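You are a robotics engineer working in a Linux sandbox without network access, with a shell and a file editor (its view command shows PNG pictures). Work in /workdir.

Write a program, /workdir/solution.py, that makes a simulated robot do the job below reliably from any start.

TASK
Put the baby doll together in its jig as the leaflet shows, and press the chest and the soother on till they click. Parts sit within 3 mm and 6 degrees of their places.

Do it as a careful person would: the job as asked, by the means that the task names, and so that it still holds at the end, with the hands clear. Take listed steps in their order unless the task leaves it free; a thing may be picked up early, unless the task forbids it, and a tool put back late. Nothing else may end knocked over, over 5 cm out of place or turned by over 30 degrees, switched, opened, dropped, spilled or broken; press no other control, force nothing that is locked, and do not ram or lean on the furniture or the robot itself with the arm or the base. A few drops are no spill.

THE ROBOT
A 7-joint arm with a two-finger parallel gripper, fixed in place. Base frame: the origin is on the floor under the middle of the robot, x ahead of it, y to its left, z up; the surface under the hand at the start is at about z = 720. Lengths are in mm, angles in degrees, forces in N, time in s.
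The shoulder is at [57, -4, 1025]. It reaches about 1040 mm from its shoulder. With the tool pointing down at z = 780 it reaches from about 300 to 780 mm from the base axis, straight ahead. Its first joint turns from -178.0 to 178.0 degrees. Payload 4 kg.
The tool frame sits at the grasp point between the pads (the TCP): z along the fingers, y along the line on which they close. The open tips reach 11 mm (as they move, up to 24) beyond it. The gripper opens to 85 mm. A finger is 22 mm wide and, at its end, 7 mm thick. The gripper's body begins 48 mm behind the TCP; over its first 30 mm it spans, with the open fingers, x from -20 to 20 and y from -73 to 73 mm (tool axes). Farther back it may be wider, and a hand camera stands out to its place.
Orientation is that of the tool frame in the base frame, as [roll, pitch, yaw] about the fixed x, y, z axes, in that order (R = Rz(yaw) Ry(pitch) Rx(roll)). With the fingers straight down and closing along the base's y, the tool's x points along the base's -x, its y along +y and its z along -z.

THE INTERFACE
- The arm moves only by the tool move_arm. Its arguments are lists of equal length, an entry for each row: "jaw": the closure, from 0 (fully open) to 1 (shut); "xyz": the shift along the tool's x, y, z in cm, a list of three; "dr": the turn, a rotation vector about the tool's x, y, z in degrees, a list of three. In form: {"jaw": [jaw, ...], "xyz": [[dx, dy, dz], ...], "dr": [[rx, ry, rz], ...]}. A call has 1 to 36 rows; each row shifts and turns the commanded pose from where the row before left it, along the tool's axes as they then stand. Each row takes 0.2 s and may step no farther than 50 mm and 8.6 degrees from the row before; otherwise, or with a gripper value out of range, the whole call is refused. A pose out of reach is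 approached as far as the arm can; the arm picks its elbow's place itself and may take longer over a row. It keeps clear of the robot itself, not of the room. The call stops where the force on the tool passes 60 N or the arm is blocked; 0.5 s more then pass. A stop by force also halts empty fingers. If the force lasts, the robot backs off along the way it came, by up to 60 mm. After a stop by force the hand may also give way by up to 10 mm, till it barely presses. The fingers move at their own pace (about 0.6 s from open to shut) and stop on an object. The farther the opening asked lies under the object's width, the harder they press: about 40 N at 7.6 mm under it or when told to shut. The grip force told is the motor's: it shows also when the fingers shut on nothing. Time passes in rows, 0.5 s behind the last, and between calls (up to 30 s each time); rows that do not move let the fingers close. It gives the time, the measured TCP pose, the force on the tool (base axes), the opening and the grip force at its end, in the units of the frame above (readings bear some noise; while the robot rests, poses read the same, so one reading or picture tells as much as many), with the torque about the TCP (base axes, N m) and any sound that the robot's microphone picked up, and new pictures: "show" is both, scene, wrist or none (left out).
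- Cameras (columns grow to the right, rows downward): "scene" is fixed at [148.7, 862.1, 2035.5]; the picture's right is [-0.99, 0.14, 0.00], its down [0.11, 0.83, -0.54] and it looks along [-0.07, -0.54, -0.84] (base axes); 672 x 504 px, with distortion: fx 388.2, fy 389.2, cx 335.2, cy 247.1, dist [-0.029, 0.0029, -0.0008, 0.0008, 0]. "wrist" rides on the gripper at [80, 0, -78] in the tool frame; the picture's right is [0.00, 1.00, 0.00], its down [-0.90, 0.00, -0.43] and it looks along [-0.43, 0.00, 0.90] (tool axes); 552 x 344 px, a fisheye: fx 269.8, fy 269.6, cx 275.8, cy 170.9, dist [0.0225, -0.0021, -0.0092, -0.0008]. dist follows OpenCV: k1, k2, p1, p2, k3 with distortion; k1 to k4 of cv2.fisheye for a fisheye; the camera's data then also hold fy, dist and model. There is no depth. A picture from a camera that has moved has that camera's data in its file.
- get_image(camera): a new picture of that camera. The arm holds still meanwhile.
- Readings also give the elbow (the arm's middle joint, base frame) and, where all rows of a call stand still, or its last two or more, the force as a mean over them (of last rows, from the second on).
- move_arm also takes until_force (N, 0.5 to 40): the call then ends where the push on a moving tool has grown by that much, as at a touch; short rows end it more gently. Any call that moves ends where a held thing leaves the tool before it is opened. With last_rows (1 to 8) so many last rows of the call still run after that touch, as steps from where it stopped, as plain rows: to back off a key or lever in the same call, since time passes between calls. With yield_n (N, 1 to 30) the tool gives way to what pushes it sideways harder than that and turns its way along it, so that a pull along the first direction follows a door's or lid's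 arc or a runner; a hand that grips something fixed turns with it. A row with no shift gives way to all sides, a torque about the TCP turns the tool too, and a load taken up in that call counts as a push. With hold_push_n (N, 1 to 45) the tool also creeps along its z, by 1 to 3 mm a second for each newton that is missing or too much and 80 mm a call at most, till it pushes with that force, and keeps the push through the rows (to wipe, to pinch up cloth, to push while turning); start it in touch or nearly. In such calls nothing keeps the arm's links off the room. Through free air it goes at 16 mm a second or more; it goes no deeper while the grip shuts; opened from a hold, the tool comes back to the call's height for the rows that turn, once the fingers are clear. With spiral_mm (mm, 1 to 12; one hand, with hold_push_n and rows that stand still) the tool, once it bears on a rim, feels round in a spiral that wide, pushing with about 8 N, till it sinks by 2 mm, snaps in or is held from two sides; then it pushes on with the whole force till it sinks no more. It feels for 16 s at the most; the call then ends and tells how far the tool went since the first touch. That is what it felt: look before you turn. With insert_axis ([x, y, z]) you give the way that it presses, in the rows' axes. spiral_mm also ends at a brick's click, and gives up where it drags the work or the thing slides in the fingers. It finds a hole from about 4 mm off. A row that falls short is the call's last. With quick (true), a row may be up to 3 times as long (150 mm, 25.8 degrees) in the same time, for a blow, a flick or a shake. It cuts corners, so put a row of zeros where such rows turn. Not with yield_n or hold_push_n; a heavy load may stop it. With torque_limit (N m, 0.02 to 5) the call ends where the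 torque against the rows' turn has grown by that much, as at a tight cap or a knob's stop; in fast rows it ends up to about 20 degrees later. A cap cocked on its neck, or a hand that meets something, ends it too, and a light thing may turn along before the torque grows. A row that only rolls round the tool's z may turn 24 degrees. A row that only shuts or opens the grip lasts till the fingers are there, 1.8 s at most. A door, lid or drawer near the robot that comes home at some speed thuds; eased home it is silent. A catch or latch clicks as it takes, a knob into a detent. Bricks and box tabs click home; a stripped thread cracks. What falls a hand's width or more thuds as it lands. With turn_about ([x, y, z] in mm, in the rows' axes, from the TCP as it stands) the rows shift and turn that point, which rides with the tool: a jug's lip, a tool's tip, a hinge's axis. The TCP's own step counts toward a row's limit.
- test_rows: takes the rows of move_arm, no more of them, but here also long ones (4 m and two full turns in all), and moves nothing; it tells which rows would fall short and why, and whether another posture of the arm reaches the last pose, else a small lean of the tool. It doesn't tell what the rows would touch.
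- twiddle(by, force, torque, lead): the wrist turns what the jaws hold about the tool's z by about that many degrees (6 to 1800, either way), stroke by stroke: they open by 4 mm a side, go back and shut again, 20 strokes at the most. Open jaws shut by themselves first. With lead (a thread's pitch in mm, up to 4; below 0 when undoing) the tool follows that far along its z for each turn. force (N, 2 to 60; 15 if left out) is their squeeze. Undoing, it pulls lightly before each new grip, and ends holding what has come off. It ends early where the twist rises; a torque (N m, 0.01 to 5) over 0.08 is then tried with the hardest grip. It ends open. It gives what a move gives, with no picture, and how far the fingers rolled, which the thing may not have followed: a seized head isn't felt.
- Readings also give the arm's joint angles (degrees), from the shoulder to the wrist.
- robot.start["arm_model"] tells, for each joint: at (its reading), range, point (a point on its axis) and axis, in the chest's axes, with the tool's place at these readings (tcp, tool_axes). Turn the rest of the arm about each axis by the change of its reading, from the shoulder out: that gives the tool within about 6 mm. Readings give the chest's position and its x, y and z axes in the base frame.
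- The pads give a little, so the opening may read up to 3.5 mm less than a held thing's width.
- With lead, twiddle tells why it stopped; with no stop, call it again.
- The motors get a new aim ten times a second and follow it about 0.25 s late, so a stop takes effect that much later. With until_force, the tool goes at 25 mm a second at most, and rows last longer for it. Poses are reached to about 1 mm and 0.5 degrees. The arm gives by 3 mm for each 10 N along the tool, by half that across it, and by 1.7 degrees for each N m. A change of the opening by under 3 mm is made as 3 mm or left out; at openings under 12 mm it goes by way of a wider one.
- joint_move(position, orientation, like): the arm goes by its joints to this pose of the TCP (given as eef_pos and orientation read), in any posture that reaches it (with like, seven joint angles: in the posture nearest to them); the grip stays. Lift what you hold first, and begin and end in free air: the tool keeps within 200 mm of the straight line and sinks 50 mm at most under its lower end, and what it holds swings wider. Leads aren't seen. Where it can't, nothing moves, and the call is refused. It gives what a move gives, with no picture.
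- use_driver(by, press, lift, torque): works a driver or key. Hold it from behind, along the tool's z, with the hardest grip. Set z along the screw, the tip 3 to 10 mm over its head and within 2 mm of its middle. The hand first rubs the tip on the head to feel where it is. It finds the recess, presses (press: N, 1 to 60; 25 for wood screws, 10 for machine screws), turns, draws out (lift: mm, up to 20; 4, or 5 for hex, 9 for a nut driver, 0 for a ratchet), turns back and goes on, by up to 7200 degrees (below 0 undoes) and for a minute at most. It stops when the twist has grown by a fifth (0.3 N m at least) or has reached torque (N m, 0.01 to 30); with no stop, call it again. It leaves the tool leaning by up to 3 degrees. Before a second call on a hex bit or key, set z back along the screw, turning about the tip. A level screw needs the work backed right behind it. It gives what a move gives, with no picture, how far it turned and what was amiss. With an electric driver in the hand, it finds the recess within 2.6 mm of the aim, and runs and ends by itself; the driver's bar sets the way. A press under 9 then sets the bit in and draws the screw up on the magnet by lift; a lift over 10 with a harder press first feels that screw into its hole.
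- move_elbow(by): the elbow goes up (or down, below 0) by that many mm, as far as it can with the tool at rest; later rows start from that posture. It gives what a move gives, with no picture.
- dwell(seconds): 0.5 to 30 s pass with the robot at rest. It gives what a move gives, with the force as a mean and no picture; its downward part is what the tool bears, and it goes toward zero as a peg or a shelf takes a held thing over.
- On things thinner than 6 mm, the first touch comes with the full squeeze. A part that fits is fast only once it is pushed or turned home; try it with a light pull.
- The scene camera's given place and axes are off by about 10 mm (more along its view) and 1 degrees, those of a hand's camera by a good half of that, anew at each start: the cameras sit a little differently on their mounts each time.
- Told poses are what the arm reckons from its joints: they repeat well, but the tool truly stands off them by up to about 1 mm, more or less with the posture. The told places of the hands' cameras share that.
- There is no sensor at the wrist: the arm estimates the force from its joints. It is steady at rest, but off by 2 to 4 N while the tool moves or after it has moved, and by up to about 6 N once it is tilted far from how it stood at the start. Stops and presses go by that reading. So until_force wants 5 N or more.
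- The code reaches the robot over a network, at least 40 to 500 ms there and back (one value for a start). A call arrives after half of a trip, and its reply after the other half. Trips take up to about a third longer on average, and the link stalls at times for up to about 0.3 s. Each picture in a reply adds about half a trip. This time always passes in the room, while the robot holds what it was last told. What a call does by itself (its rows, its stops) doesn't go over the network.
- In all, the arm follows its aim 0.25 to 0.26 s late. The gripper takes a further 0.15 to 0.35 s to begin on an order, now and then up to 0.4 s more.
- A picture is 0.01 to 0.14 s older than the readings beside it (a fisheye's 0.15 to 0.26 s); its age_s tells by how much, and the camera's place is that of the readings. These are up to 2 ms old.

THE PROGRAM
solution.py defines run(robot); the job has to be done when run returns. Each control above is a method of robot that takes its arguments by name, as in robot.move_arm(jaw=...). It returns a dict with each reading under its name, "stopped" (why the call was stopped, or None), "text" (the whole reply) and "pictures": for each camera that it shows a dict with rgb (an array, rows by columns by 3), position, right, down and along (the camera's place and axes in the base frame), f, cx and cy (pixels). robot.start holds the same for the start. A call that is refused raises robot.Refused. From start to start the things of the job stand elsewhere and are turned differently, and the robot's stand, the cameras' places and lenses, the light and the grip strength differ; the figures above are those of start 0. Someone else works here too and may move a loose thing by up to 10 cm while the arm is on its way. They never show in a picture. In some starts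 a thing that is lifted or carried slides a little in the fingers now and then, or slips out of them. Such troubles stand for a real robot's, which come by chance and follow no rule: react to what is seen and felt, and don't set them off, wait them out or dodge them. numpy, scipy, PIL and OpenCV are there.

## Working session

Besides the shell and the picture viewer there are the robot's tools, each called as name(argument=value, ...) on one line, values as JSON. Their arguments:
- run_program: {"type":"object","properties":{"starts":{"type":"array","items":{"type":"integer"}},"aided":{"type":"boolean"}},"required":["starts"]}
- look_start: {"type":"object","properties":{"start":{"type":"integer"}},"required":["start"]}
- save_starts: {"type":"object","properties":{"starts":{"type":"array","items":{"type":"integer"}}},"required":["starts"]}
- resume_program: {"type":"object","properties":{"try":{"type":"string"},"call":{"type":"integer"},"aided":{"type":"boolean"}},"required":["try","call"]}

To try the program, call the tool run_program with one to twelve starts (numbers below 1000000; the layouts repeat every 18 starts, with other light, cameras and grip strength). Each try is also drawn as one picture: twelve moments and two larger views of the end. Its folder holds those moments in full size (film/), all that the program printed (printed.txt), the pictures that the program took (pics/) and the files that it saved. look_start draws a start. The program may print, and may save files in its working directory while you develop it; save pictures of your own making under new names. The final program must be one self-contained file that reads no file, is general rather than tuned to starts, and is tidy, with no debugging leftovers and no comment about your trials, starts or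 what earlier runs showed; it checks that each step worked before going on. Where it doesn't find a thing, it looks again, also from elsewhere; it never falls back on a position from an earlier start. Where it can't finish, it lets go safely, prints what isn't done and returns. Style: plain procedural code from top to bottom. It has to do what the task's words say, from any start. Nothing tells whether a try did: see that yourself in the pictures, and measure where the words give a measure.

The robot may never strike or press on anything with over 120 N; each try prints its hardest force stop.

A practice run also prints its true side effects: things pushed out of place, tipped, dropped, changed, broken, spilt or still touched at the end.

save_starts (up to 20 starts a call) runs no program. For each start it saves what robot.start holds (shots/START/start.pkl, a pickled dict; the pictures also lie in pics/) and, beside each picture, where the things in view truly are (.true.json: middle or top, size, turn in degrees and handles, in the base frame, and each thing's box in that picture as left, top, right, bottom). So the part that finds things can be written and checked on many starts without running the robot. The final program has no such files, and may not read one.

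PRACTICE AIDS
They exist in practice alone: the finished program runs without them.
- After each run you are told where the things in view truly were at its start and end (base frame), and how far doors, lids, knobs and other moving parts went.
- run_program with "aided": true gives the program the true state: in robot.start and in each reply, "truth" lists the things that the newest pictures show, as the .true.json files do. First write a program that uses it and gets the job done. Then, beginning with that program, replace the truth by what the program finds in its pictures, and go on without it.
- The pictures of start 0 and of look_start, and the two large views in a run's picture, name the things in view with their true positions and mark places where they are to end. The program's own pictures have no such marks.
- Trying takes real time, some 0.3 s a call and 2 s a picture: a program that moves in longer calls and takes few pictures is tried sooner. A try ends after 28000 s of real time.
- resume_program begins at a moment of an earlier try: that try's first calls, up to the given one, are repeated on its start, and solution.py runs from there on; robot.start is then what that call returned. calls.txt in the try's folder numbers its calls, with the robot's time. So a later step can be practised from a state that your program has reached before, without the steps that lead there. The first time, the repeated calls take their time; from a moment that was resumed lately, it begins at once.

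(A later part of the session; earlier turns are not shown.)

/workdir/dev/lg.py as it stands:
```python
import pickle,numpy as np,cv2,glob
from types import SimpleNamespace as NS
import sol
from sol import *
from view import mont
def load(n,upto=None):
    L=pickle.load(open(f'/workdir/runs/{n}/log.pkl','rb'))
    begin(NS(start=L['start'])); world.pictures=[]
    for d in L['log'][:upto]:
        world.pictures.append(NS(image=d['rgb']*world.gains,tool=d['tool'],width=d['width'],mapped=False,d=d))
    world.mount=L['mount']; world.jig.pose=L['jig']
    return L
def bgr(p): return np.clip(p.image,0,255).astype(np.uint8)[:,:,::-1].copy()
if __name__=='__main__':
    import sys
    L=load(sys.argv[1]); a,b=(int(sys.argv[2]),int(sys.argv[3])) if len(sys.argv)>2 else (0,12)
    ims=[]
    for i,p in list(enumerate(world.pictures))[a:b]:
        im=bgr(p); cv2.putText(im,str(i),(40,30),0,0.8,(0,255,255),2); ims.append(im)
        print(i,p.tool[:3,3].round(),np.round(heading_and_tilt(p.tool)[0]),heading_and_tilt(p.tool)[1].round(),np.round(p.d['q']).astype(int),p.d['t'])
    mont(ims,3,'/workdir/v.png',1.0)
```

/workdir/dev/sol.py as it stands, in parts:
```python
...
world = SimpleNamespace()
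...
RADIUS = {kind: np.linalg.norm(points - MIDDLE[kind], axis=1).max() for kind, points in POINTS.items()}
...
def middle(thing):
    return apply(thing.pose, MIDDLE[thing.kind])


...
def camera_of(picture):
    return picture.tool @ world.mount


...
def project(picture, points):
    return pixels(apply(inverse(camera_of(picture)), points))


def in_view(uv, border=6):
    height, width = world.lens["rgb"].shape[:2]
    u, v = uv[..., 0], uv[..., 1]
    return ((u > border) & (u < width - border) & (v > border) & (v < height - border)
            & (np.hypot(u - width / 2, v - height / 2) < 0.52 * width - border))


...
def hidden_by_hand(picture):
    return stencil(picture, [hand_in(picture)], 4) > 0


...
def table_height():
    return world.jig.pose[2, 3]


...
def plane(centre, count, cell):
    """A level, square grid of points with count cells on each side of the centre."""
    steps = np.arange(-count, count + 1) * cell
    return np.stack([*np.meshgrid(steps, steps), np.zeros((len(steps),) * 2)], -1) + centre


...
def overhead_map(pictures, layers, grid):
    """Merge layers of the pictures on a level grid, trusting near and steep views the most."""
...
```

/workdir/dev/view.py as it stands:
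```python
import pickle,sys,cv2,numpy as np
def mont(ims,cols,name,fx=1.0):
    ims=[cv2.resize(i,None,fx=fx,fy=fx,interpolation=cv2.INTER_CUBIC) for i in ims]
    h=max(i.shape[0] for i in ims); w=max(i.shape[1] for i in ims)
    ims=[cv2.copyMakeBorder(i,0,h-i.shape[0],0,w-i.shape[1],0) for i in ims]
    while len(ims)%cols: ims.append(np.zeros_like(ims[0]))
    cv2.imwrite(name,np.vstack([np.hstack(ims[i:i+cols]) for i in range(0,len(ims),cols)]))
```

run_program(starts=[19,20,21,22,23,24,25,26,27], aided=true)

```text
start 19: the program ran to its end; ended at 63 s after 27 calls; force stops 0; side effects: none; picture: runs/012_start19/film.png
truly, at the start (base frame, mm): doll back middle [586.0, 179.0, 732.0], turned -108.0 degrees; right doll leg middle [494.0, -154.0, 736.0], turned 61.0 degrees; right doll arm middle [764.0, 151.0, 729.0], turned -171.0 degrees; left doll leg middle [607.0, -259.0, 736.0], turned -105.0 degrees; left doll arm middle [686.0, 180.0, 729.0], turned 98.0 degrees; doll head middle [559.0, 40.0, 750.0], turned 11.0 degrees; steel weight middle [550.0, -227.0, 733.0], turned -158.0 degrees; voice drum middle [715.0, -144.0, 738.0], turned -58.0 degrees; doll chest middle [621.0, 305.0, 728.0], turned 65.0 degrees; soother middle [686.0, -24.0, 734.0], turned 151.0 degrees
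truly, at the end (base frame, mm): doll back middle [586.0, 179.0, 732.0], turned -108.0 degrees; right doll leg middle [494.0, -154.0, 736.0], turned 61.0 degrees; right doll arm middle [764.0, 151.0, 729.0], turned -171.0 degrees; left doll leg middle [607.0, -259.0, 736.0], turned -105.0 degrees; left doll arm middle [686.0, 180.0, 729.0], turned 98.0 degrees; doll head middle [559.0, 40.0, 750.0], turned 11.0 degrees; steel weight middle [753.0, -30.0, 733.0], turned 37.0 degrees; steel weight middle [550.0, -227.0, 733.0], turned -158.0 degrees; voice drum middle [715.0, -144.0, 738.0], turned -58.0 degrees; doll chest middle [621.0, 305.0, 728.0], turned 65.0 degrees; soother middle [686.0, -24.0, 734.0], turned 151.0 degrees; red tape gun middle [652.0, 554.0, 749.0], turned 10.0 degrees; leaflet middle [917.0, -47.0, 853.0], turned -89.0 degrees
cpu 5 sim 63.3 pics 13

start 20: the program ran to its end; ended at 57 s after 24 calls; force stops 0; side effects: none; picture: runs/012_start20/film.png
truly, at the start (base frame, mm): doll back middle [516.0, 255.0, 732.0], turned 81.0 degrees; right doll leg middle [468.0, 149.0, 736.0], turned 80.0 degrees; right doll arm middle [395.0, 335.0, 729.0], turned -59.0 degrees; left doll leg middle [572.0, -16.0, 736.0], turned -92.0 degrees; left doll arm middle [629.0, 431.0, 729.0], turned -80.0 degrees; doll head middle [818.0, 430.0, 750.0], turned -46.0 degrees; steel weight middle [831.0, -122.0, 733.0], turned -79.0 degrees; voice drum middle [471.0, -15.0, 733.0], turned -107.0 degrees; doll chest middle [719.0, 482.0, 728.0], turned 80.0 degrees; soother middle [600.0, 101.0, 734.0], turned -135.0 degrees; spindle middle [618.0, -295.0, 767.0], turned -90.0 degrees; spindle middle [618.0, -341.0, 767.0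], turned -90.0 degrees; footboard middle [648.0, -245.0, 773.0], turned -90.0 degrees; headboard middle [648.0, -195.0, 773.0], turned -90.0 degrees; spindle middle [678.0, -295.0, 767.0], turned -90.0 degrees; spindle middle [678.0, -341.0, 767.0], turned -90.0 degrees
truly, at the end (base frame, mm): doll back middle [516.0, 255.0, 732.0], turned 81.0 degrees; right doll leg middle [468.0, 149.0, 736.0], turned 80.0 degrees; right doll arm middle [395.0, 335.0, 729.0], turned -59.0 degrees; left doll leg middle [572.0, -16.0, 736.0], turned -92.0 degrees; left doll arm middle [629.0, 431.0, 729.0], turned -80.0 degrees; doll head middle [818.0, 430.0, 750.0], turned -46.0 degrees; steel weight middle [699.0, -51.0, 733.0], turned -15.0 degrees; voice drum middle [471.0, -15.0, 733.0], turned -107.0 degrees; doll chest middle [719.0, 482.0, 728.0], turned 80.0 degrees; soother middle [600.0, 101.0, 734.0], turned -135.0 degrees; red tape gun middle [652.0, 804.0, 749.0], turned 10.0 degrees
cpu 5 sim 56.6 pics 13

start 21: the program ran to its end; ended at 61 s after 24 calls; force stops 0; side effects: none; picture: runs/012_start21/film.png
truly, at the start (base frame, mm): doll back middle [599.0, 335.0, 732.0], turned 69.0 degrees; right doll leg middle [498.0, -146.0, 736.0], turned -70.0 degrees; right doll arm middle [636.0, 233.0, 729.0], turned 100.0 degrees; left doll leg middle [638.0, -221.0, 736.0], turned -86.0 degrees; left doll arm middle [732.0, 285.0, 729.0], turned 106.0 degrees; doll head middle [465.0, 146.0, 750.0], turned -159.0 degrees; steel weight middle [823.0, -225.0, 733.0], turned -76.0 degrees; steel weight middle [692.0, -111.0, 733.0], turned 174.0 degrees; voice drum middle [765.0, -38.0, 733.0], turned 78.0 degrees; doll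 chest middle [523.0, 20.0, 728.0], turned 1.0 degrees; soother middle [731.0, -88.0, 728.0], turned -172.0 degrees; leaflet middle [910.0, 67.0, 853.0], turned -90.0 degrees; parts holder middle [738.0, -195.0, 726.0], turned -90.0 degrees
truly, at the end (base frame, mm): doll back middle [599.0, 335.0, 732.0], turned 69.0 degrees; right doll leg middle [498.0, -146.0, 736.0], turned -70.0 degrees; right doll arm middle [636.0, 233.0, 729.0], turned 100.0 degrees; left doll leg middle [638.0, -221.0, 736.0], turned -86.0 degrees; left doll arm middle [732.0, 285.0, 729.0], turned 106.0 degrees; doll head middle [465.0, 146.0, 750.0], turned -159.0 degrees; steel weight middle [823.0, -225.0, 733.0], turned -76.0 degrees; steel weight middle [692.0, -111.0, 733.0], turned 174.0 degrees; voice drum middle [765.0, -38.0, 733.0], turned 78.0 degrees; doll chest middle [523.0, 20.0, 728.0], turned 1.0 degrees; soother middle [731.0, -88.0, 728.0], turned -172.0 degrees; red tape gun middle [652.0, 654.0, 749.0], turned 10.0 degrees
cpu 5 sim 60.5 pics 13

start 22: the program ran to its end; ended at 57 s after 24 calls; force stops 0; side effects: none; picture: runs/012_start22/film.png
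truly, at the start (base frame, mm): doll back middle [478.0, 47.0, 732.0], turned 140.0 degrees; right doll leg middle [519.0, -173.0, 736.0], turned -155.0 degrees; right doll arm middle [620.0, 261.0, 729.0], turned -175.0 degrees; left doll leg middle [632.0, -185.0, 736.0], turned -97.0 degrees; left doll arm middle [511.0, 296.0, 729.0], turned -152.0 degrees; doll head middle [723.0, 321.0, 750.0], turned 177.0 degrees; steel weight middle [635.0, -295.0, 733.0], turned -132.0 degrees; steel weight middle [728.0, -145.0, 745.0], turned 171.0 degrees; voice drum middle [698.0, -206.0, 733.0], turned -176.0 degrees; doll chest middle [496.0, 181.0, 728.0], turned -43.0 degrees; soother middle [518.0, -27.0, 728.0], turned 172.0 degrees; headboard middle [648.0, -345.0, 773.0], turned -90.0 degrees; parts holder middle [743.0, -218.0, 726.0], turned -69.0 degrees; footboard middle [648.0, -395.0, 773.0], turned -90.0 degrees; spindle middle [618.0, -445.0, 767.0], turned -90.0 degrees; peg holder middle [648.0, -416.0, 728.0], turned -90.0 degrees
truly, at the end (base frame, mm): doll back middle [478.0, 47.0, 732.0], turned 140.0 degrees; right doll leg middle [519.0, -173.0, 736.0], turned -155.0 degrees; right doll arm middle [620.0, 261.0, 729.0], turned -175.0 degrees; left doll leg middle [632.0, -185.0, 736.0], turned -97.0 degrees; left doll arm middle [511.0, 296.0, 729.0], turned -152.0 degrees; doll head middle [723.0, 321.0, 750.0], turned 177.0 degrees; steel weight middle [728.0, -145.0, 745.0], turned 171.0 degrees; voice drum middle [698.0, -206.0, 733.0], turned -176.0 degrees; doll chest middle [496.0, 181.0, 728.0], turned -43.0 degrees; soother middle [518.0, -27.0, 728.0], turned 172.0 degrees; red tape gun middle [652.0, 654.0, 749.0], turned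 10.0 degrees
cpu 5 sim 57.2 pics 13

start 23: the program ran to its end; ended at 57 s after 24 calls; force stops 0; side effects: none; picture: runs/012_start23/film.png
truly, at the start (base frame, mm): doll back middle [390.0, 287.0, 732.0], turned 47.0 degrees; right doll leg middle [393.0, 24.0, 736.0], turned 53.0 degrees; right doll arm middle [455.0, 174.0, 729.0], turned 10.0 degrees; left doll leg middle [616.0, -144.0, 736.0], turned -109.0 degrees; left doll arm middle [787.0, 383.0, 729.0], turned 10.0 degrees; doll head middle [544.0, 51.0, 750.0], turned -62.0 degrees; steel weight middle [773.0, -45.0, 733.0], turned 137.0 degrees; steel weight middle [729.0, -44.0, 733.0], turned -30.0 degrees; voice drum middle [582.0, -65.0, 733.0], turned 107.0 degrees; doll chest middle [635.0, 322.0, 728.0], turned -54.0 degrees; soother middle [458.0, -256.0, 728.0], turned 83.0 degrees; headboard middle [648.0, -295.0, 773.0], turned -90.0 degrees; footboard middle [648.0, -345.0, 773.0], turned -90.0 degrees; parts holder middle [738.0, -145.0, 726.0], turned -90.0 degrees; spindle middle [618.0, -395.0, 767.0], turned -90.0 degrees
truly, at the end (base frame, mm): doll back middle [390.0, 287.0, 732.0], turned 47.0 degrees; right doll leg middle [393.0, 24.0, 736.0], turned 53.0 degrees; right doll arm middle [455.0, 174.0, 729.0], turned 10.0 degrees; left doll leg middle [616.0, -144.0, 736.0], turned -109.0 degrees; left doll arm middle [787.0, 383.0, 729.0], turned 10.0 degrees; doll head middle [544.0, 51.0, 750.0], turned -62.0 degrees; steel weight middle [773.0, -45.0, 733.0], turned 137.0 degrees; steel weight middle [729.0, -44.0, 733.0], turned -30.0 degrees; voice drum middle [582.0, -65.0, 733.0], turned 107.0 degrees; doll chest middle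 [635.0, 322.0, 728.0], turned -54.0 degrees; red tape gun middle [652.0, 704.0, 749.0], turned 10.0 degrees
cpu 5 sim 57.3 pics 13

start 24: the program ran to its end; ended at 60 s after 24 calls; force stops 0; side effects: none; picture: runs/012_start24/film.png
truly, at the start (base frame, mm): doll back middle [563.0, 487.0, 732.0], turned 44.0 degrees; right doll leg middle [494.0, -64.0, 736.0], turned -52.0 degrees; right doll arm middle [778.0, 294.0, 729.0], turned -150.0 degrees; left doll leg middle [637.0, -75.0, 736.0], turned -110.0 degrees; left doll arm middle [533.0, 244.0, 729.0], turned 157.0 degrees; doll head middle [408.0, 320.0, 750.0], turned 30.0 degrees; steel weight middle [676.0, 217.0, 745.0], turned 133.0 degrees; steel weight middle [781.0, 215.0, 733.0], turned 69.0 degrees; voice drum middle [573.0, -100.0, 733.0], turned 13.0 degrees; doll chest middle [696.0, 395.0, 728.0], turned 17.0 degrees; parts holder middle [738.0, -45.0, 726.0], turned -90.0 degrees; headboard middle [648.0, -195.0, 773.0], turned -90.0 degrees
truly, at the end (base frame, mm): doll back middle [563.0, 487.0, 732.0], turned 44.0 degrees; right doll leg middle [494.0, -64.0, 736.0], turned -52.0 degrees; right doll arm middle [778.0, 294.0, 729.0], turned -150.0 degrees; left doll leg middle [637.0, -75.0, 736.0], turned -110.0 degrees; left doll arm middle [533.0, 244.0, 729.0], turned 157.0 degrees; doll head middle [408.0, 320.0, 750.0], turned 30.0 degrees; steel weight middle [676.0, 217.0, 745.0], turned 133.0 degrees; steel weight middle [781.0, 215.0, 733.0], turned 69.0 degrees; voice drum middle [573.0, -100.0, 733.0], turned 13.0 degrees; doll chest middle [696.0, 395.0, 728.0], turned 17.0 degrees; soother middle [657.0, 14.0, 728.0], turned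 133.0 degrees; red tape gun middle [652.0, 804.0, 749.0], turned 10.0 degrees
cpu 5 sim 59.6 pics 13

start 25: the program ran to its end; ended at 56 s after 24 calls; force stops 0; side effects: none; picture: runs/012_start25/film.png
truly, at the start (base frame, mm): doll back middle [388.0, 96.0, 732.0], turned -72.0 degrees; right doll leg middle [472.0, -137.0, 736.0], turned -130.0 degrees; right doll arm middle [496.0, 109.0, 729.0], turned -71.0 degrees; left doll leg middle [651.0, -182.0, 736.0], turned -117.0 degrees; left doll arm middle [677.0, 247.0, 729.0], turned -69.0 degrees; doll head middle [577.0, 262.0, 750.0], turned 6.0 degrees; steel weight middle [606.0, -22.0, 738.0], turned -94.0 degrees; steel weight middle [697.0, -293.0, 733.0], turned 135.0 degrees; voice drum middle [794.0, -332.0, 733.0], turned 59.0 degrees; doll chest middle [742.0, 399.0, 728.0], turned 64.0 degrees; soother middle [582.0, -161.0, 728.0], turned -54.0 degrees; headboard middle [648.0, -345.0, 773.0], turned -90.0 degrees; footboard middle [648.0, -395.0, 773.0], turned -90.0 degrees; spindle middle [618.0, -445.0, 767.0], turned -90.0 degrees; spindle middle [618.0, -491.0, 767.0], turned -90.0 degrees; spindle middle [678.0, -445.0, 767.0], turned -90.0 degrees
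truly, at the end (base frame, mm): doll back middle [388.0, 96.0, 732.0], turned -72.0 degrees; right doll leg middle [472.0, -137.0, 736.0], turned -130.0 degrees; right doll arm middle [496.0, 109.0, 729.0], turned -71.0 degrees; left doll leg middle [651.0, -182.0, 736.0], turned -117.0 degrees; left doll arm middle [677.0, 247.0, 729.0], turned -69.0 degrees; doll head middle [577.0, 262.0, 750.0], turned 6.0 degrees; steel weight middle [606.0, -22.0, 738.0], turned -94.0 degrees; steel weight middle [697.0, -293.0, 733.0], turned 135.0 degrees; voice drum middle [794.0, -332.0, 733.0], turned 59.0 degrees; doll chest middle [742.0, 399.0, 728.0], turned 64.0 degrees; soother middle [582.0, -161.0, 728.0], turned -54.0 degrees; red tape gun middle [652.0, 654.0, 749.0], turned 10.0 degrees; leaflet middle [882.0, 87.0, 853.0], turned -91.0 degrees
cpu 5 sim 56.1 pics 13

start 26: the program ran to its end; ended at 56 s after 24 calls; force stops 0; side effects: none; picture: runs/012_start26/film.png
truly, at the start (base frame, mm): doll back middle [589.0, 155.0, 732.0], turned 51.0 degrees; right doll leg middle [553.0, -250.0, 736.0], turned -67.0 degrees; right doll arm middle [723.0, 173.0, 729.0], turned 175.0 degrees; left doll leg middle [657.0, -334.0, 736.0], turned -77.0 degrees; left doll arm middle [771.0, 62.0, 729.0], turned 174.0 degrees; doll head middle [741.0, 252.0, 750.0], turned -176.0 degrees; steel weight middle [651.0, 2.0, 740.0], turned -94.0 degrees; steel weight middle [470.0, -151.0, 733.0], turned 138.0 degrees; voice drum middle [739.0, -129.0, 738.0], turned 155.0 degrees; doll chest middle [491.0, -16.0, 728.0], turned 169.0 degrees; soother middle [583.0, -86.0, 734.0], turned 109.0 degrees
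truly, at the end (base frame, mm): doll back middle [589.0, 155.0, 732.0], turned 51.0 degrees; right doll leg middle [553.0, -250.0, 736.0], turned -67.0 degrees; right doll arm middle [723.0, 173.0, 729.0], turned 175.0 degrees; left doll leg middle [657.0, -334.0, 736.0], turned -77.0 degrees; left doll arm middle [771.0, 62.0, 729.0], turned 174.0 degrees; doll head middle [741.0, 252.0, 750.0], turned -176.0 degrees; steel weight middle [651.0, 2.0, 740.0], turned -94.0 degrees; steel weight middle [470.0, -151.0, 733.0], turned 138.0 degrees; voice drum middle [739.0, -129.0, 738.0], turned 155.0 degrees; doll chest middle [491.0, -16.0, 728.0], turned 169.0 degrees; soother middle [583.0, -86.0, 734.0], turned 109.0 degrees; red tape gun middle [652.0, 554.0, 749.0], turned 10.0 degrees; leaflet middle [922.0, -33.0, 853.0], turned -91.0 degrees
cpu 5 sim 56.4 pics 13

start 27: the program ran to its end; ended at 56 s after 24 calls; force stops 0; side effects: none; picture: runs/012_start27/film.png
truly, at the start (base frame, mm): doll back middle [532.0, 381.0, 732.0], turned 34.0 degrees; right doll leg middle [457.0, -170.0, 736.0], turned 16.0 degrees; right doll arm middle [741.0, 324.0, 729.0], turned 85.0 degrees; left doll leg middle [615.0, -142.0, 736.0], turned -64.0 degrees; left doll arm middle [550.0, 64.0, 729.0], turned 114.0 degrees; doll head middle [502.0, -24.0, 750.0], turned -10.0 degrees; steel weight middle [478.0, 65.0, 733.0], turned 104.0 degrees; steel weight middle [821.0, -204.0, 733.0], turned -84.0 degrees; voice drum middle [780.0, 85.0, 733.0], turned 126.0 degrees; doll chest middle [405.0, 173.0, 728.0], turned 31.0 degrees; soother middle [589.0, 6.0, 734.0], turned 93.0 degrees
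truly, at the end (base frame, mm): doll back middle [532.0, 381.0, 732.0], turned 34.0 degrees; right doll leg middle [457.0, -170.0, 736.0], turned 16.0 degrees; right doll arm middle [741.0, 324.0, 729.0], turned 85.0 degrees; left doll leg middle [615.0, -142.0, 736.0], turned -64.0 degrees; left doll arm middle [550.0, 64.0, 729.0], turned 114.0 degrees; doll head middle [502.0, -24.0, 750.0], turned -10.0 degrees; steel weight middle [478.0, 65.0, 733.0], turned 104.0 degrees; steel weight middle [821.0, -204.0, 733.0], turned -84.0 degrees; voice drum middle [780.0, 85.0, 733.0], turned 126.0 degrees; doll chest middle [405.0, 173.0, 728.0], turned 31.0 degrees; soother middle [589.0, 6.0, 734.0], turned 93.0 degrees; red tape gun middle [652.0, 704.0, 749.0], turned 10.0 degrees
cpu 5 sim 56.0 pics 13
```

run_program(starts=[28,29,30,31,32,33,34,35,36], aided=true)

```text
start 28: the program ran to its end; ended at 65 s after 27 calls; force stops 0; side effects: none; picture: runs/013_start28/film.png
truly, at the start (base frame, mm): doll back middle [488.0, 346.0, 732.0], turned -21.0 degrees; right doll leg middle [458.0, -126.0, 736.0], turned 49.0 degrees; right doll arm middle [535.0, 125.0, 729.0], turned -161.0 degrees; left doll leg middle [626.0, -235.0, 736.0], turned -101.0 degrees; left doll arm middle [713.0, 267.0, 729.0], turned 143.0 degrees; doll head middle [603.0, 273.0, 750.0], turned 70.0 degrees; steel weight middle [535.0, 11.0, 733.0], turned 21.0 degrees; steel weight middle [724.0, 20.0, 738.0], turned 56.0 degrees; voice drum middle [723.0, -59.0, 738.0], turned -8.0 degrees; doll chest middle [833.0, 297.0, 728.0], turned 90.0 degrees; soother middle [584.0, -5.0, 734.0], turned 99.0 degrees
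truly, at the end (base frame, mm): doll back middle [488.0, 346.0, 732.0], turned -21.0 degrees; right doll leg middle [458.0, -126.0, 736.0], turned 49.0 degrees; right doll arm middle [535.0, 125.0, 729.0], turned -161.0 degrees; left doll leg middle [626.0, -235.0, 736.0], turned -101.0 degrees; left doll arm middle [713.0, 267.0, 729.0], turned 143.0 degrees; doll head middle [603.0, 273.0, 750.0], turned 70.0 degrees; steel weight middle [535.0, 11.0, 733.0], turned 21.0 degrees; steel weight middle [724.0, 20.0, 738.0], turned 56.0 degrees; voice drum middle [723.0, -59.0, 738.0], turned -8.0 degrees; doll chest middle [833.0, 297.0, 728.0], turned 90.0 degrees; soother middle [584.0, -5.0, 734.0], turned 99.0 degrees; red tape gun middle [652.0, 654.0, 749.0], turned 10.0 degrees
cpu 4 sim 65.1 pics 13

start 29: the program ran to its end; ended at 57 s after 24 calls; force stops 0; side effects: none; picture: runs/013_start29/film.png
truly, at the start (base frame, mm): doll back middle [414.0, 201.0, 732.0], turned -121.0 degrees; right doll leg middle [449.0, -68.0, 736.0], turned -30.0 degrees; right doll arm middle [512.0, 37.0, 729.0], turned 171.0 degrees; left doll leg middle [619.0, -183.0, 736.0], turned -108.0 degrees; left doll arm middle [769.0, 154.0, 729.0], turned -21.0 degrees; doll head middle [562.0, 372.0, 750.0], turned -117.0 degrees; steel weight middle [774.0, 5.0, 733.0], turned 13.0 degrees; steel weight middle [841.0, -171.0, 733.0], turned -139.0 degrees; voice drum middle [687.0, -78.0, 733.0], turned 3.0 degrees; doll chest middle [656.0, 278.0, 728.0], turned 95.0 degrees; soother middle [877.0, -114.0, 728.0], turned -129.0 degrees; headboard middle [648.0, -295.0, 773.0], turned -90.0 degrees; spindle middle [618.0, -395.0, 767.0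], turned -90.0 degrees; footboard middle [648.0, -345.0, 773.0], turned -90.0 degrees; spindle middle [618.0, -441.0, 767.0], turned -90.0 degrees; spindle middle [678.0, -395.0, 767.0], turned -90.0 degrees
truly, at the end (base frame, mm): doll back middle [414.0, 201.0, 732.0], turned -121.0 degrees; right doll leg middle [449.0, -68.0, 736.0], turned -30.0 degrees; right doll arm middle [512.0, 37.0, 729.0], turned 171.0 degrees; left doll leg middle [619.0, -183.0, 736.0], turned -108.0 degrees; left doll arm middle [769.0, 154.0, 729.0], turned -21.0 degrees; doll head middle [562.0, 372.0, 750.0], turned -117.0 degrees; steel weight middle [774.0, 5.0, 733.0], turned 13.0 degrees; steel weight middle [841.0, -171.0, 733.0], turned -139.0 degrees; voice drum middle [687.0, -78.0, 733.0], turned 3.0 degrees; doll chest middle [656.0, 278.0, 728.0], turned 95.0 degrees; soother middle [877.0, -114.0, 728.0], turned -129.0 degrees; red tape gun middle [652.0, 704.0, 749.0], turned 10.0 degrees
cpu 4 sim 56.5 pics 13

start 30: the program ran to its end; ended at 60 s after 24 calls; force stops 0; side effects: none; picture: runs/013_start30/film.png
truly, at the start (base frame, mm): doll back middle [496.0, 416.0, 732.0], turned -33.0 degrees; right doll leg middle [432.0, 10.0, 736.0], turned -43.0 degrees; right doll arm middle [743.0, 326.0, 729.0], turned -61.0 degrees; left doll leg middle [582.0, -64.0, 736.0], turned -107.0 degrees; left doll arm middle [518.0, 305.0, 729.0], turned 61.0 degrees; doll head middle [556.0, 102.0, 750.0], turned 83.0 degrees; steel weight middle [535.0, 174.0, 733.0], turned 10.0 degrees; steel weight middle [668.0, -30.0, 733.0], turned -93.0 degrees; voice drum middle [637.0, 203.0, 739.0], turned 74.0 degrees; doll chest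 middle [798.0, 481.0, 728.0], turned 138.0 degrees; soother middle [775.0, 79.0, 728.0], turned 41.0 degrees; headboard middle [648.0, -245.0, 773.0], turned -90.0 degrees; parts holder middle [738.0, -95.0, 726.0], turned -90.0 degrees; footboard middle [648.0, -295.0, 773.0], turned -90.0 degrees; spindle middle [618.0, -345.0, 767.0], turned -90.0 degrees; peg holder middle [648.0, -316.0, 728.0], turned -90.0 degrees
truly, at the end (base frame, mm): doll back middle [496.0, 416.0, 732.0], turned -33.0 degrees; right doll leg middle [432.0, 10.0, 736.0], turned -43.0 degrees; right doll arm middle [743.0, 326.0, 729.0], turned -61.0 degrees; left doll leg middle [582.0, -64.0, 736.0], turned -107.0 degrees; left doll arm middle [518.0, 305.0, 729.0], turned 61.0 degrees; doll head middle [556.0, 102.0, 750.0], turned 83.0 degrees; steel weight middle [535.0, 174.0, 733.0], turned 10.0 degrees; steel weight middle [668.0, -30.0, 733.0], turned -93.0 degrees; voice drum middle [637.0, 203.0, 739.0], turned 74.0 degrees; doll chest middle [798.0, 481.0, 728.0], turned 138.0 degrees; soother middle [775.0, 79.0, 728.0], turned 41.0 degrees; red tape gun middle [652.0, 754.0, 749.0], turned 10.0 degrees
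cpu 4 sim 59.4 pics 13

start 31: the program ran to its end; ended at 61 s after 24 calls; force stops 0; side effects: none; picture: runs/013_start31/film.png
truly, at the start (base frame, mm): doll back middle [873.0, 245.0, 732.0], turned -176.0 degrees; right doll leg middle [485.0, -160.0, 736.0], turned 102.0 degrees; right doll arm middle [443.0, 139.0, 729.0], turned -35.0 degrees; left doll leg middle [607.0, -281.0, 736.0], turned -124.0 degrees; left doll arm middle [574.0, 234.0, 729.0], turned 118.0 degrees; doll head middle [534.0, -2.0, 750.0], turned -31.0 degrees; steel weight middle [587.0, -200.0, 733.0], turned 107.0 degrees; steel weight middle [637.0, -367.0, 733.0], turned 118.0 degrees; voice drum middle [579.0, -102.0, 738.0], turned 22.0 degrees; doll chest middle [685.0, 160.0, 728.0], turned 64.0 degrees; soother middle [794.0, -349.0, 728.0], turned 168.0 degrees; parts holder middle [738.0, -295.0, 726.0], turned -90.0 degrees; leaflet middle [912.0, -62.0, 853.0], turned -95.0 degrees; headboard middle [648.0, -445.0, 773.0], turned -90.0 degrees
truly, at the end (base frame, mm): doll back middle [873.0, 245.0, 732.0], turned -176.0 degrees; right doll leg middle [485.0, -160.0, 736.0], turned 102.0 degrees; right doll arm middle [443.0, 139.0, 729.0], turned -35.0 degrees; left doll leg middle [607.0, -281.0, 736.0], turned -124.0 degrees; left doll arm middle [574.0, 234.0, 729.0], turned 118.0 degrees; doll head middle [534.0, -2.0, 750.0], turned -31.0 degrees; steel weight middle [587.0, -200.0, 733.0], turned 107.0 degrees; voice drum middle [579.0, -102.0, 738.0], turned 22.0 degrees; doll chest middle [685.0, 160.0, 728.0], turned 64.0 degrees; soother middle [794.0, -349.0, 728.0], turned 168.0 degrees; red tape gun middle [652.0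, 554.0, 749.0], turned 10.0 degrees
cpu 4 sim 61.1 pics 13

start 32: the program ran to its end; ended at 63 s after 24 calls; force stops 0; side effects: none; picture: runs/013_start32/film.png
truly, at the start (base frame, mm): doll back middle [561.0, 430.0, 732.0], turned 79.0 degrees; right doll leg middle [580.0, -75.0, 736.0], turned 121.0 degrees; right doll arm middle [511.0, 152.0, 729.0], turned -125.0 degrees; left doll leg middle [699.0, -31.0, 736.0], turned -98.0 degrees; left doll arm middle [562.0, 304.0, 729.0], turned -38.0 degrees; doll head middle [659.0, 385.0, 750.0], turned 96.0 degrees; steel weight middle [852.0, -138.0, 728.0], turned 90.0 degrees; steel weight middle [530.0, 64.0, 733.0], turned -148.0 degrees; voice drum middle [757.0, -75.0, 733.0], turned -126.0 degrees; doll chest middle [869.0, 434.0, 728.0], turned -100.0 degrees; soother middle [758.0, 183.0, 734.0], turned 18.0 degrees; spindle middle [668.0, -295.0, 767.0], turned -90.0 degrees; spindle middle [668.0, -341.0, 767.0], turned -90.0 degrees; footboard middle [698.0, -245.0, 773.0], turned -90.0 degrees; headboard middle [698.0, -195.0, 773.0], turned -90.0 degrees; spindle middle [728.0, -295.0, 767.0], turned -90.0 degrees
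truly, at the end (base frame, mm): doll back middle [561.0, 430.0, 732.0], turned 79.0 degrees; right doll leg middle [580.0, -75.0, 736.0], turned 121.0 degrees; right doll arm middle [511.0, 152.0, 729.0], turned -125.0 degrees; left doll leg middle [699.0, -31.0, 736.0], turned -98.0 degrees; left doll arm middle [562.0, 304.0, 729.0], turned -38.0 degrees; doll head middle [659.0, 385.0, 750.0], turned 96.0 degrees; steel weight middle [530.0, 64.0, 733.0], turned -148.0 degrees; voice drum middle [757.0, -75.0, 733.0], turned -126.0 degrees; doll chest middle [869.0, 434.0, 728.0], turned -100.0 degrees; soother middle [758.0, 183.0, 734.0], turned 18.0 degrees; red tape gun middle [702.0, 804.0, 749.0], turned 10.0 degrees
cpu 4 sim 63.0 pics 13

start 33: the program ran to its end; ended at 56 s after 24 calls; force stops 0; side effects: none; picture: runs/013_start33/film.png
truly, at the start (base frame, mm): doll back middle [743.0, 327.0, 732.0], turned -134.0 degrees; right doll leg middle [759.0, 12.0, 736.0], turned -78.0 degrees; right doll arm middle [492.0, 319.0, 729.0], turned 114.0 degrees; left doll leg middle [610.0, -196.0, 736.0], turned -60.0 degrees; left doll arm middle [445.0, -11.0, 729.0], turned 165.0 degrees; doll head middle [583.0, 353.0, 750.0], turned 77.0 degrees; steel weight middle [640.0, 23.0, 745.0], turned 26.0 degrees; steel weight middle [705.0, -109.0, 733.0], turned 103.0 degrees; voice drum middle [521.0, -243.0, 733.0], turned 91.0 degrees; doll chest middle [483.0, 162.0, 728.0], turned 58.0 degrees; soother middle [516.0, -69.0, 728.0], turned -91.0 degrees
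truly, at the end (base frame, mm): doll back middle [743.0, 327.0, 732.0], turned -134.0 degrees; right doll leg middle [759.0, 12.0, 736.0], turned -78.0 degrees; right doll arm middle [492.0, 319.0, 729.0], turned 114.0 degrees; left doll leg middle [610.0, -196.0, 736.0], turned -60.0 degrees; left doll arm middle [445.0, -11.0, 729.0], turned 165.0 degrees; doll head middle [583.0, 353.0, 750.0], turned 77.0 degrees; steel weight middle [640.0, 23.0, 745.0], turned 26.0 degrees; steel weight middle [705.0, -109.0, 733.0], turned 103.0 degrees; doll chest middle [483.0, 162.0, 728.0], turned 58.0 degrees; soother middle [516.0, -69.0, 728.0], turned -91.0 degrees; red tape gun middle [652.0, 654.0, 749.0], turned 10.0 degrees
cpu 4 sim 55.5 pics 13

start 34: the program ran to its end; ended at 62 s after 24 calls; force stops 0; side effects: none; picture: runs/013_start34/film.png
truly, at the start (base frame, mm): doll back middle [436.0, 303.0, 732.0], turned 138.0 degrees; right doll leg middle [474.0, 164.0, 736.0], turned 151.0 degrees; right doll arm middle [483.0, 436.0, 729.0], turned -176.0 degrees; left doll leg middle [582.0, -120.0, 736.0], turned -77.0 degrees; left doll arm middle [674.0, 367.0, 729.0], turned -89.0 degrees; doll head middle [581.0, 337.0, 750.0], turned -119.0 degrees; steel weight middle [640.0, 210.0, 739.0], turned 50.0 degrees; steel weight middle [554.0, -36.0, 733.0], turned -148.0 degrees; voice drum middle [802.0, -189.0, 733.0], turned 123.0 degrees; doll chest middle [675.0, 458.0, 728.0], turned 156.0 degrees; soother middle [598.0, -42.0, 728.0], turned 106.0 degrees; headboard middle [648.0, -245.0, 773.0], turned -90.0 degrees; footboard middle [648.0, -295.0, 773.0], turned -90.0 degrees; parts holder middle [738.0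, -95.0, 726.0], turned -90.0 degrees; spindle middle [618.0, -345.0, 767.0], turned -90.0 degrees; peg holder middle [648.0, -316.0, 728.0], turned -90.0 degrees
truly, at the end (base frame, mm): doll back middle [436.0, 303.0, 732.0], turned 138.0 degrees; right doll leg middle [474.0, 164.0, 736.0], turned 151.0 degrees; right doll arm middle [483.0, 436.0, 729.0], turned -176.0 degrees; left doll leg middle [582.0, -120.0, 736.0], turned -77.0 degrees; left doll arm middle [674.0, 367.0, 729.0], turned -89.0 degrees; doll head middle [581.0, 337.0, 750.0], turned -119.0 degrees; steel weight middle [640.0, 210.0, 739.0], turned 50.0 degrees; steel weight middle [554.0, -36.0, 733.0], turned -148.0 degrees; doll chest middle [675.0, 458.0, 728.0], turned 156.0 degrees; soother middle [598.0, -42.0, 728.0], turned 106.0 degrees; red tape gun middle [652.0, 754.0, 749.0], turned 10.0 degrees
cpu 4 sim 61.6 pics 13

start 35: the program ran to its end; ended at 60 s after 24 calls; force stops 0; side effects: none; picture: runs/013_start35/film.png
truly, at the start (base frame, mm): doll back middle [741.0, -160.0, 732.0], turned 131.0 degrees; right doll leg middle [429.0, -238.0, 736.0], turned -41.0 degrees; right doll arm middle [910.0, -215.0, 729.0], turned 127.0 degrees; left doll leg middle [383.0, -509.0, 736.0], turned -165.0 degrees; left doll arm middle [762.0, -304.0, 729.0], turned -69.0 degrees; doll head middle [670.0, 16.0, 750.0], turned 104.0 degrees; steel weight middle [305.0, -399.0, 733.0], turned 60.0 degrees; steel weight middle [646.0, -323.0, 745.0], turned 168.0 degrees; voice drum middle [429.0, -332.0, 733.0], turned 76.0 degrees; doll chest middle [607.0, -87.0, 728.0], turned -176.0 degrees; soother middle [372.0, -367.0, 728.0], turned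 28.0 degrees; headboard middle [320.0, -596.0, 773.0], turned -135.0 degrees; footboard middle [285.0, -631.0, 773.0], turned -135.0 degrees; spindle middle [228.0, -646.0, 767.0], turned -135.0 degrees; spindle middle [196.0, -678.0, 767.0], turned -135.0 degrees; peg holder middle [270.0, -646.0, 728.0], turned -135.0 degrees
truly, at the end (base frame, mm): doll back middle [741.0, -160.0, 732.0], turned 131.0 degrees; right doll leg middle [429.0, -238.0, 736.0], turned -41.0 degrees; right doll arm middle [910.0, -215.0, 729.0], turned 127.0 degrees; left doll leg middle [383.0, -509.0, 736.0], turned -165.0 degrees; left doll arm middle [762.0, -304.0, 729.0], turned -69.0 degrees; doll head middle [670.0, 16.0, 750.0], turned 104.0 degrees; steel weight middle [305.0, -399.0, 733.0], turned 60.0 degrees; steel weight middle [646.0, -323.0, 745.0], turned 168.0 degrees; voice drum middle [429.0, -332.0, 733.0], turned 76.0 degrees; doll chest middle [607.0, -87.0, 728.0], turned -176.0 degrees; soother middle [372.0, -367.0, 728.0], turned 28.0 degrees; red tape gun middle [1030.0, 107.0, 749.0], turned -35.0 degrees
cpu 4 sim 60.0 pics 13

start 36: the program ran to its end; ended at 67 s after 27 calls; force stops 0; side effects: none; picture: runs/013_start36/film.png
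truly, at the start (base frame, mm): doll back middle [642.0, 245.0, 732.0], turned -168.0 degrees; right doll leg middle [518.0, -218.0, 736.0], turned -106.0 degrees; right doll arm middle [487.0, 140.0, 729.0], turned 92.0 degrees; left doll leg middle [620.0, -237.0, 736.0], turned -77.0 degrees; left doll arm middle [752.0, 213.0, 729.0], turned 17.0 degrees; doll head middle [510.0, 47.0, 750.0], turned -9.0 degrees; steel weight middle [702.0, -102.0, 733.0], turned -128.0 degrees; steel weight middle [548.0, -29.0, 733.0], turned 104.0 degrees; voice drum middle [629.0, -115.0, 733.0], turned -13.0 degrees; doll chest middle [749.0, 323.0, 728.0], turned 7.0 degrees
truly, at the end (base frame, mm): doll back middle [642.0, 245.0, 732.0], turned -168.0 degrees; right doll leg middle [518.0, -218.0, 736.0], turned -106.0 degrees; right doll arm middle [487.0, 140.0, 729.0], turned 92.0 degrees; left doll leg middle [620.0, -237.0, 736.0], turned -77.0 degrees; left doll arm middle [752.0, 213.0, 729.0], turned 17.0 degrees; doll head middle [510.0, 47.0, 750.0], turned -9.0 degrees; steel weight middle [702.0, -102.0, 733.0], turned -128.0 degrees; steel weight middle [548.0, -29.0, 733.0], turned 104.0 degrees; voice drum middle [629.0, -115.0, 733.0], turned -13.0 degrees; doll chest middle [749.0, 323.0, 728.0], turned 7.0 degrees; soother middle [764.0, 47.0, 728.0], turned -167.0 degrees; red tape gun middle [652.0, 654.0, 749.0], turned 10.0 degrees
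cpu 4 sim 66.4 pics 13
```

```bash
cd /workdir/dev && cat > m1.py <<'EOF'
from lg import *
import sys
RUNS=[f'012_start{k}' for k in range(19,28)]+[f'013_start{k}' for k in range(28,37)]
NAMES = {"doll back": "back", "doll chest": "chest", "doll head": "head", "left doll arm": "left arm", "right doll arm": "right arm",
          "left doll leg": "left leg", "right doll leg": "right leg", "steel weight": "weight", "voice drum": "drum", "soother": "soother"}
def truths(L,idx=None):
    found={}
    for d in (L['log'] if idx is None else [L['log'][i] for i in idx]):
        for t in d['truth'] or []:
            if t['name'] in NAMES: found[(t['name'],round(t['centre'][0]/20),round(t['centre'][1]/20))]=t
    return list(found.values())
if __name__=='__main__':
    ims=[]
    for n in [RUNS[int(a)-19] for a in sys.argv[1:]]:
        L=load(n)
        grid=plane(middle(world.jig)*(1,1,0)+(0,0,table_height()+15),450,1.0)
        m=overhead_map(world.pictures,[p.image for p in world.pictures],grid)
        im=np.clip(m,0,255).astype(np.uint8)[:,:,::-1].copy()
        for t in truths(L):
            u,v=(np.array(t['centre'])-grid[0,0])[:2]
            cv2.circle(im,(int(u),int(v)),int(RADIUS[NAMES[t['name']]])+6,(0,255,255),1)
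        ims.append(im[:,100:750])
    mont(ims,3,'/workdir/v.png')
EOF
python3 m1.py 19 29 32
```

```text
(no output)
```

View /workdir/v.png

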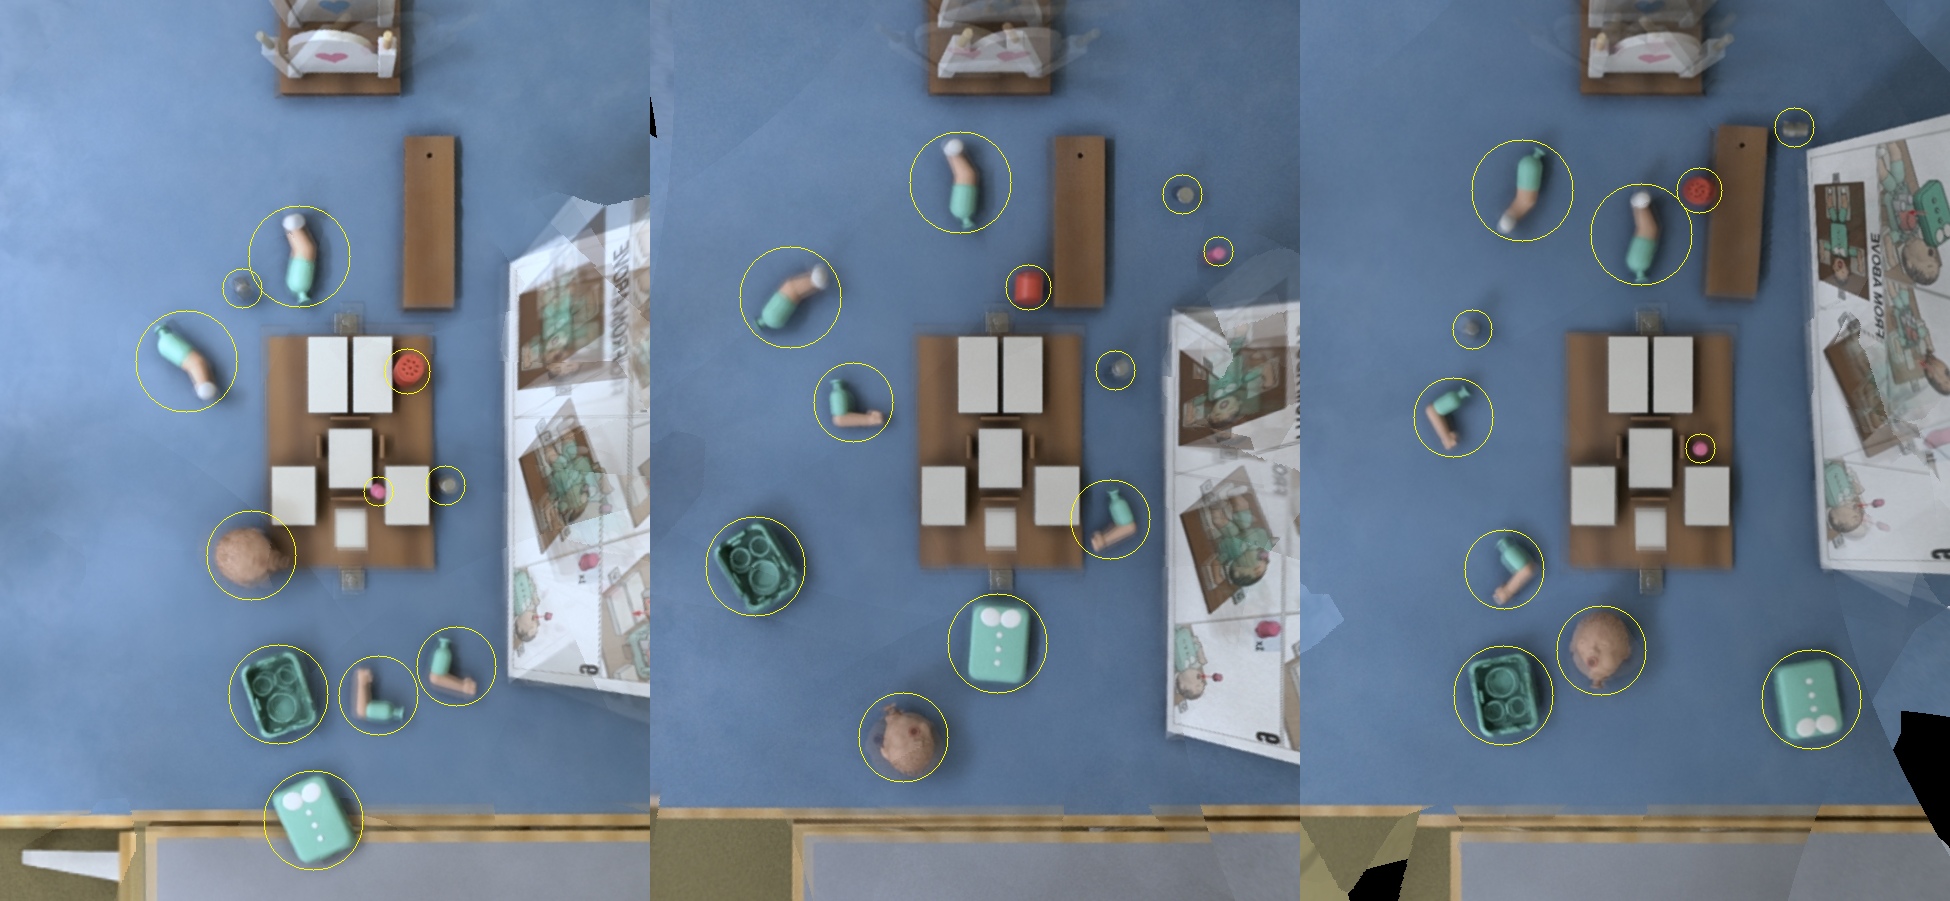

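```bash
cd /workdir/dev && cat > m2.py <<'EOF'
from m1 import *
ims=[]
for n in RUNS:
    L=load(n)
    for t in truths(L):
        if NAMES[t['name']]!=sys.argv[1]: continue
        c=np.array(t['centre']); vs=[]
        for p in world.pictures:
            off=camera_of(p)[:3,3]-c; uv=project(p,c)
            if in_view(uv,20) and not hidden_by_hand(p)[int(uv[1]),int(uv[0])]:
                vs.append(((off[2]/np.linalg.norm(off))**4/np.linalg.norm(off),p,uv))
        vs.sort(key=lambda v:-v[0]); row=[]
        for _,p,uv in vs[:3]:
            u,v=int(uv[0]),int(uv[1]); im=cv2.copyMakeBorder(bgr(p),30,30,30,30,0)[v+6:v+54,u+6:u+54]
            row.append(cv2.resize(im,None,fx=3,fy=3,interpolation=cv2.INTER_CUBIC))
        while len(row)<3: row.append(np.zeros((144,144,3),np.uint8))
        im=np.hstack(row); cv2.putText(im,f"{n[-2:]} z{c[2]:.0f} n{len(vs)}",(2,12),0,0.45,(0,255,255),1); ims.append(im)
mont(ims,4,'/workdir/v.png')
EOF
python3 m2.py weight
```

```text
(no output)
```

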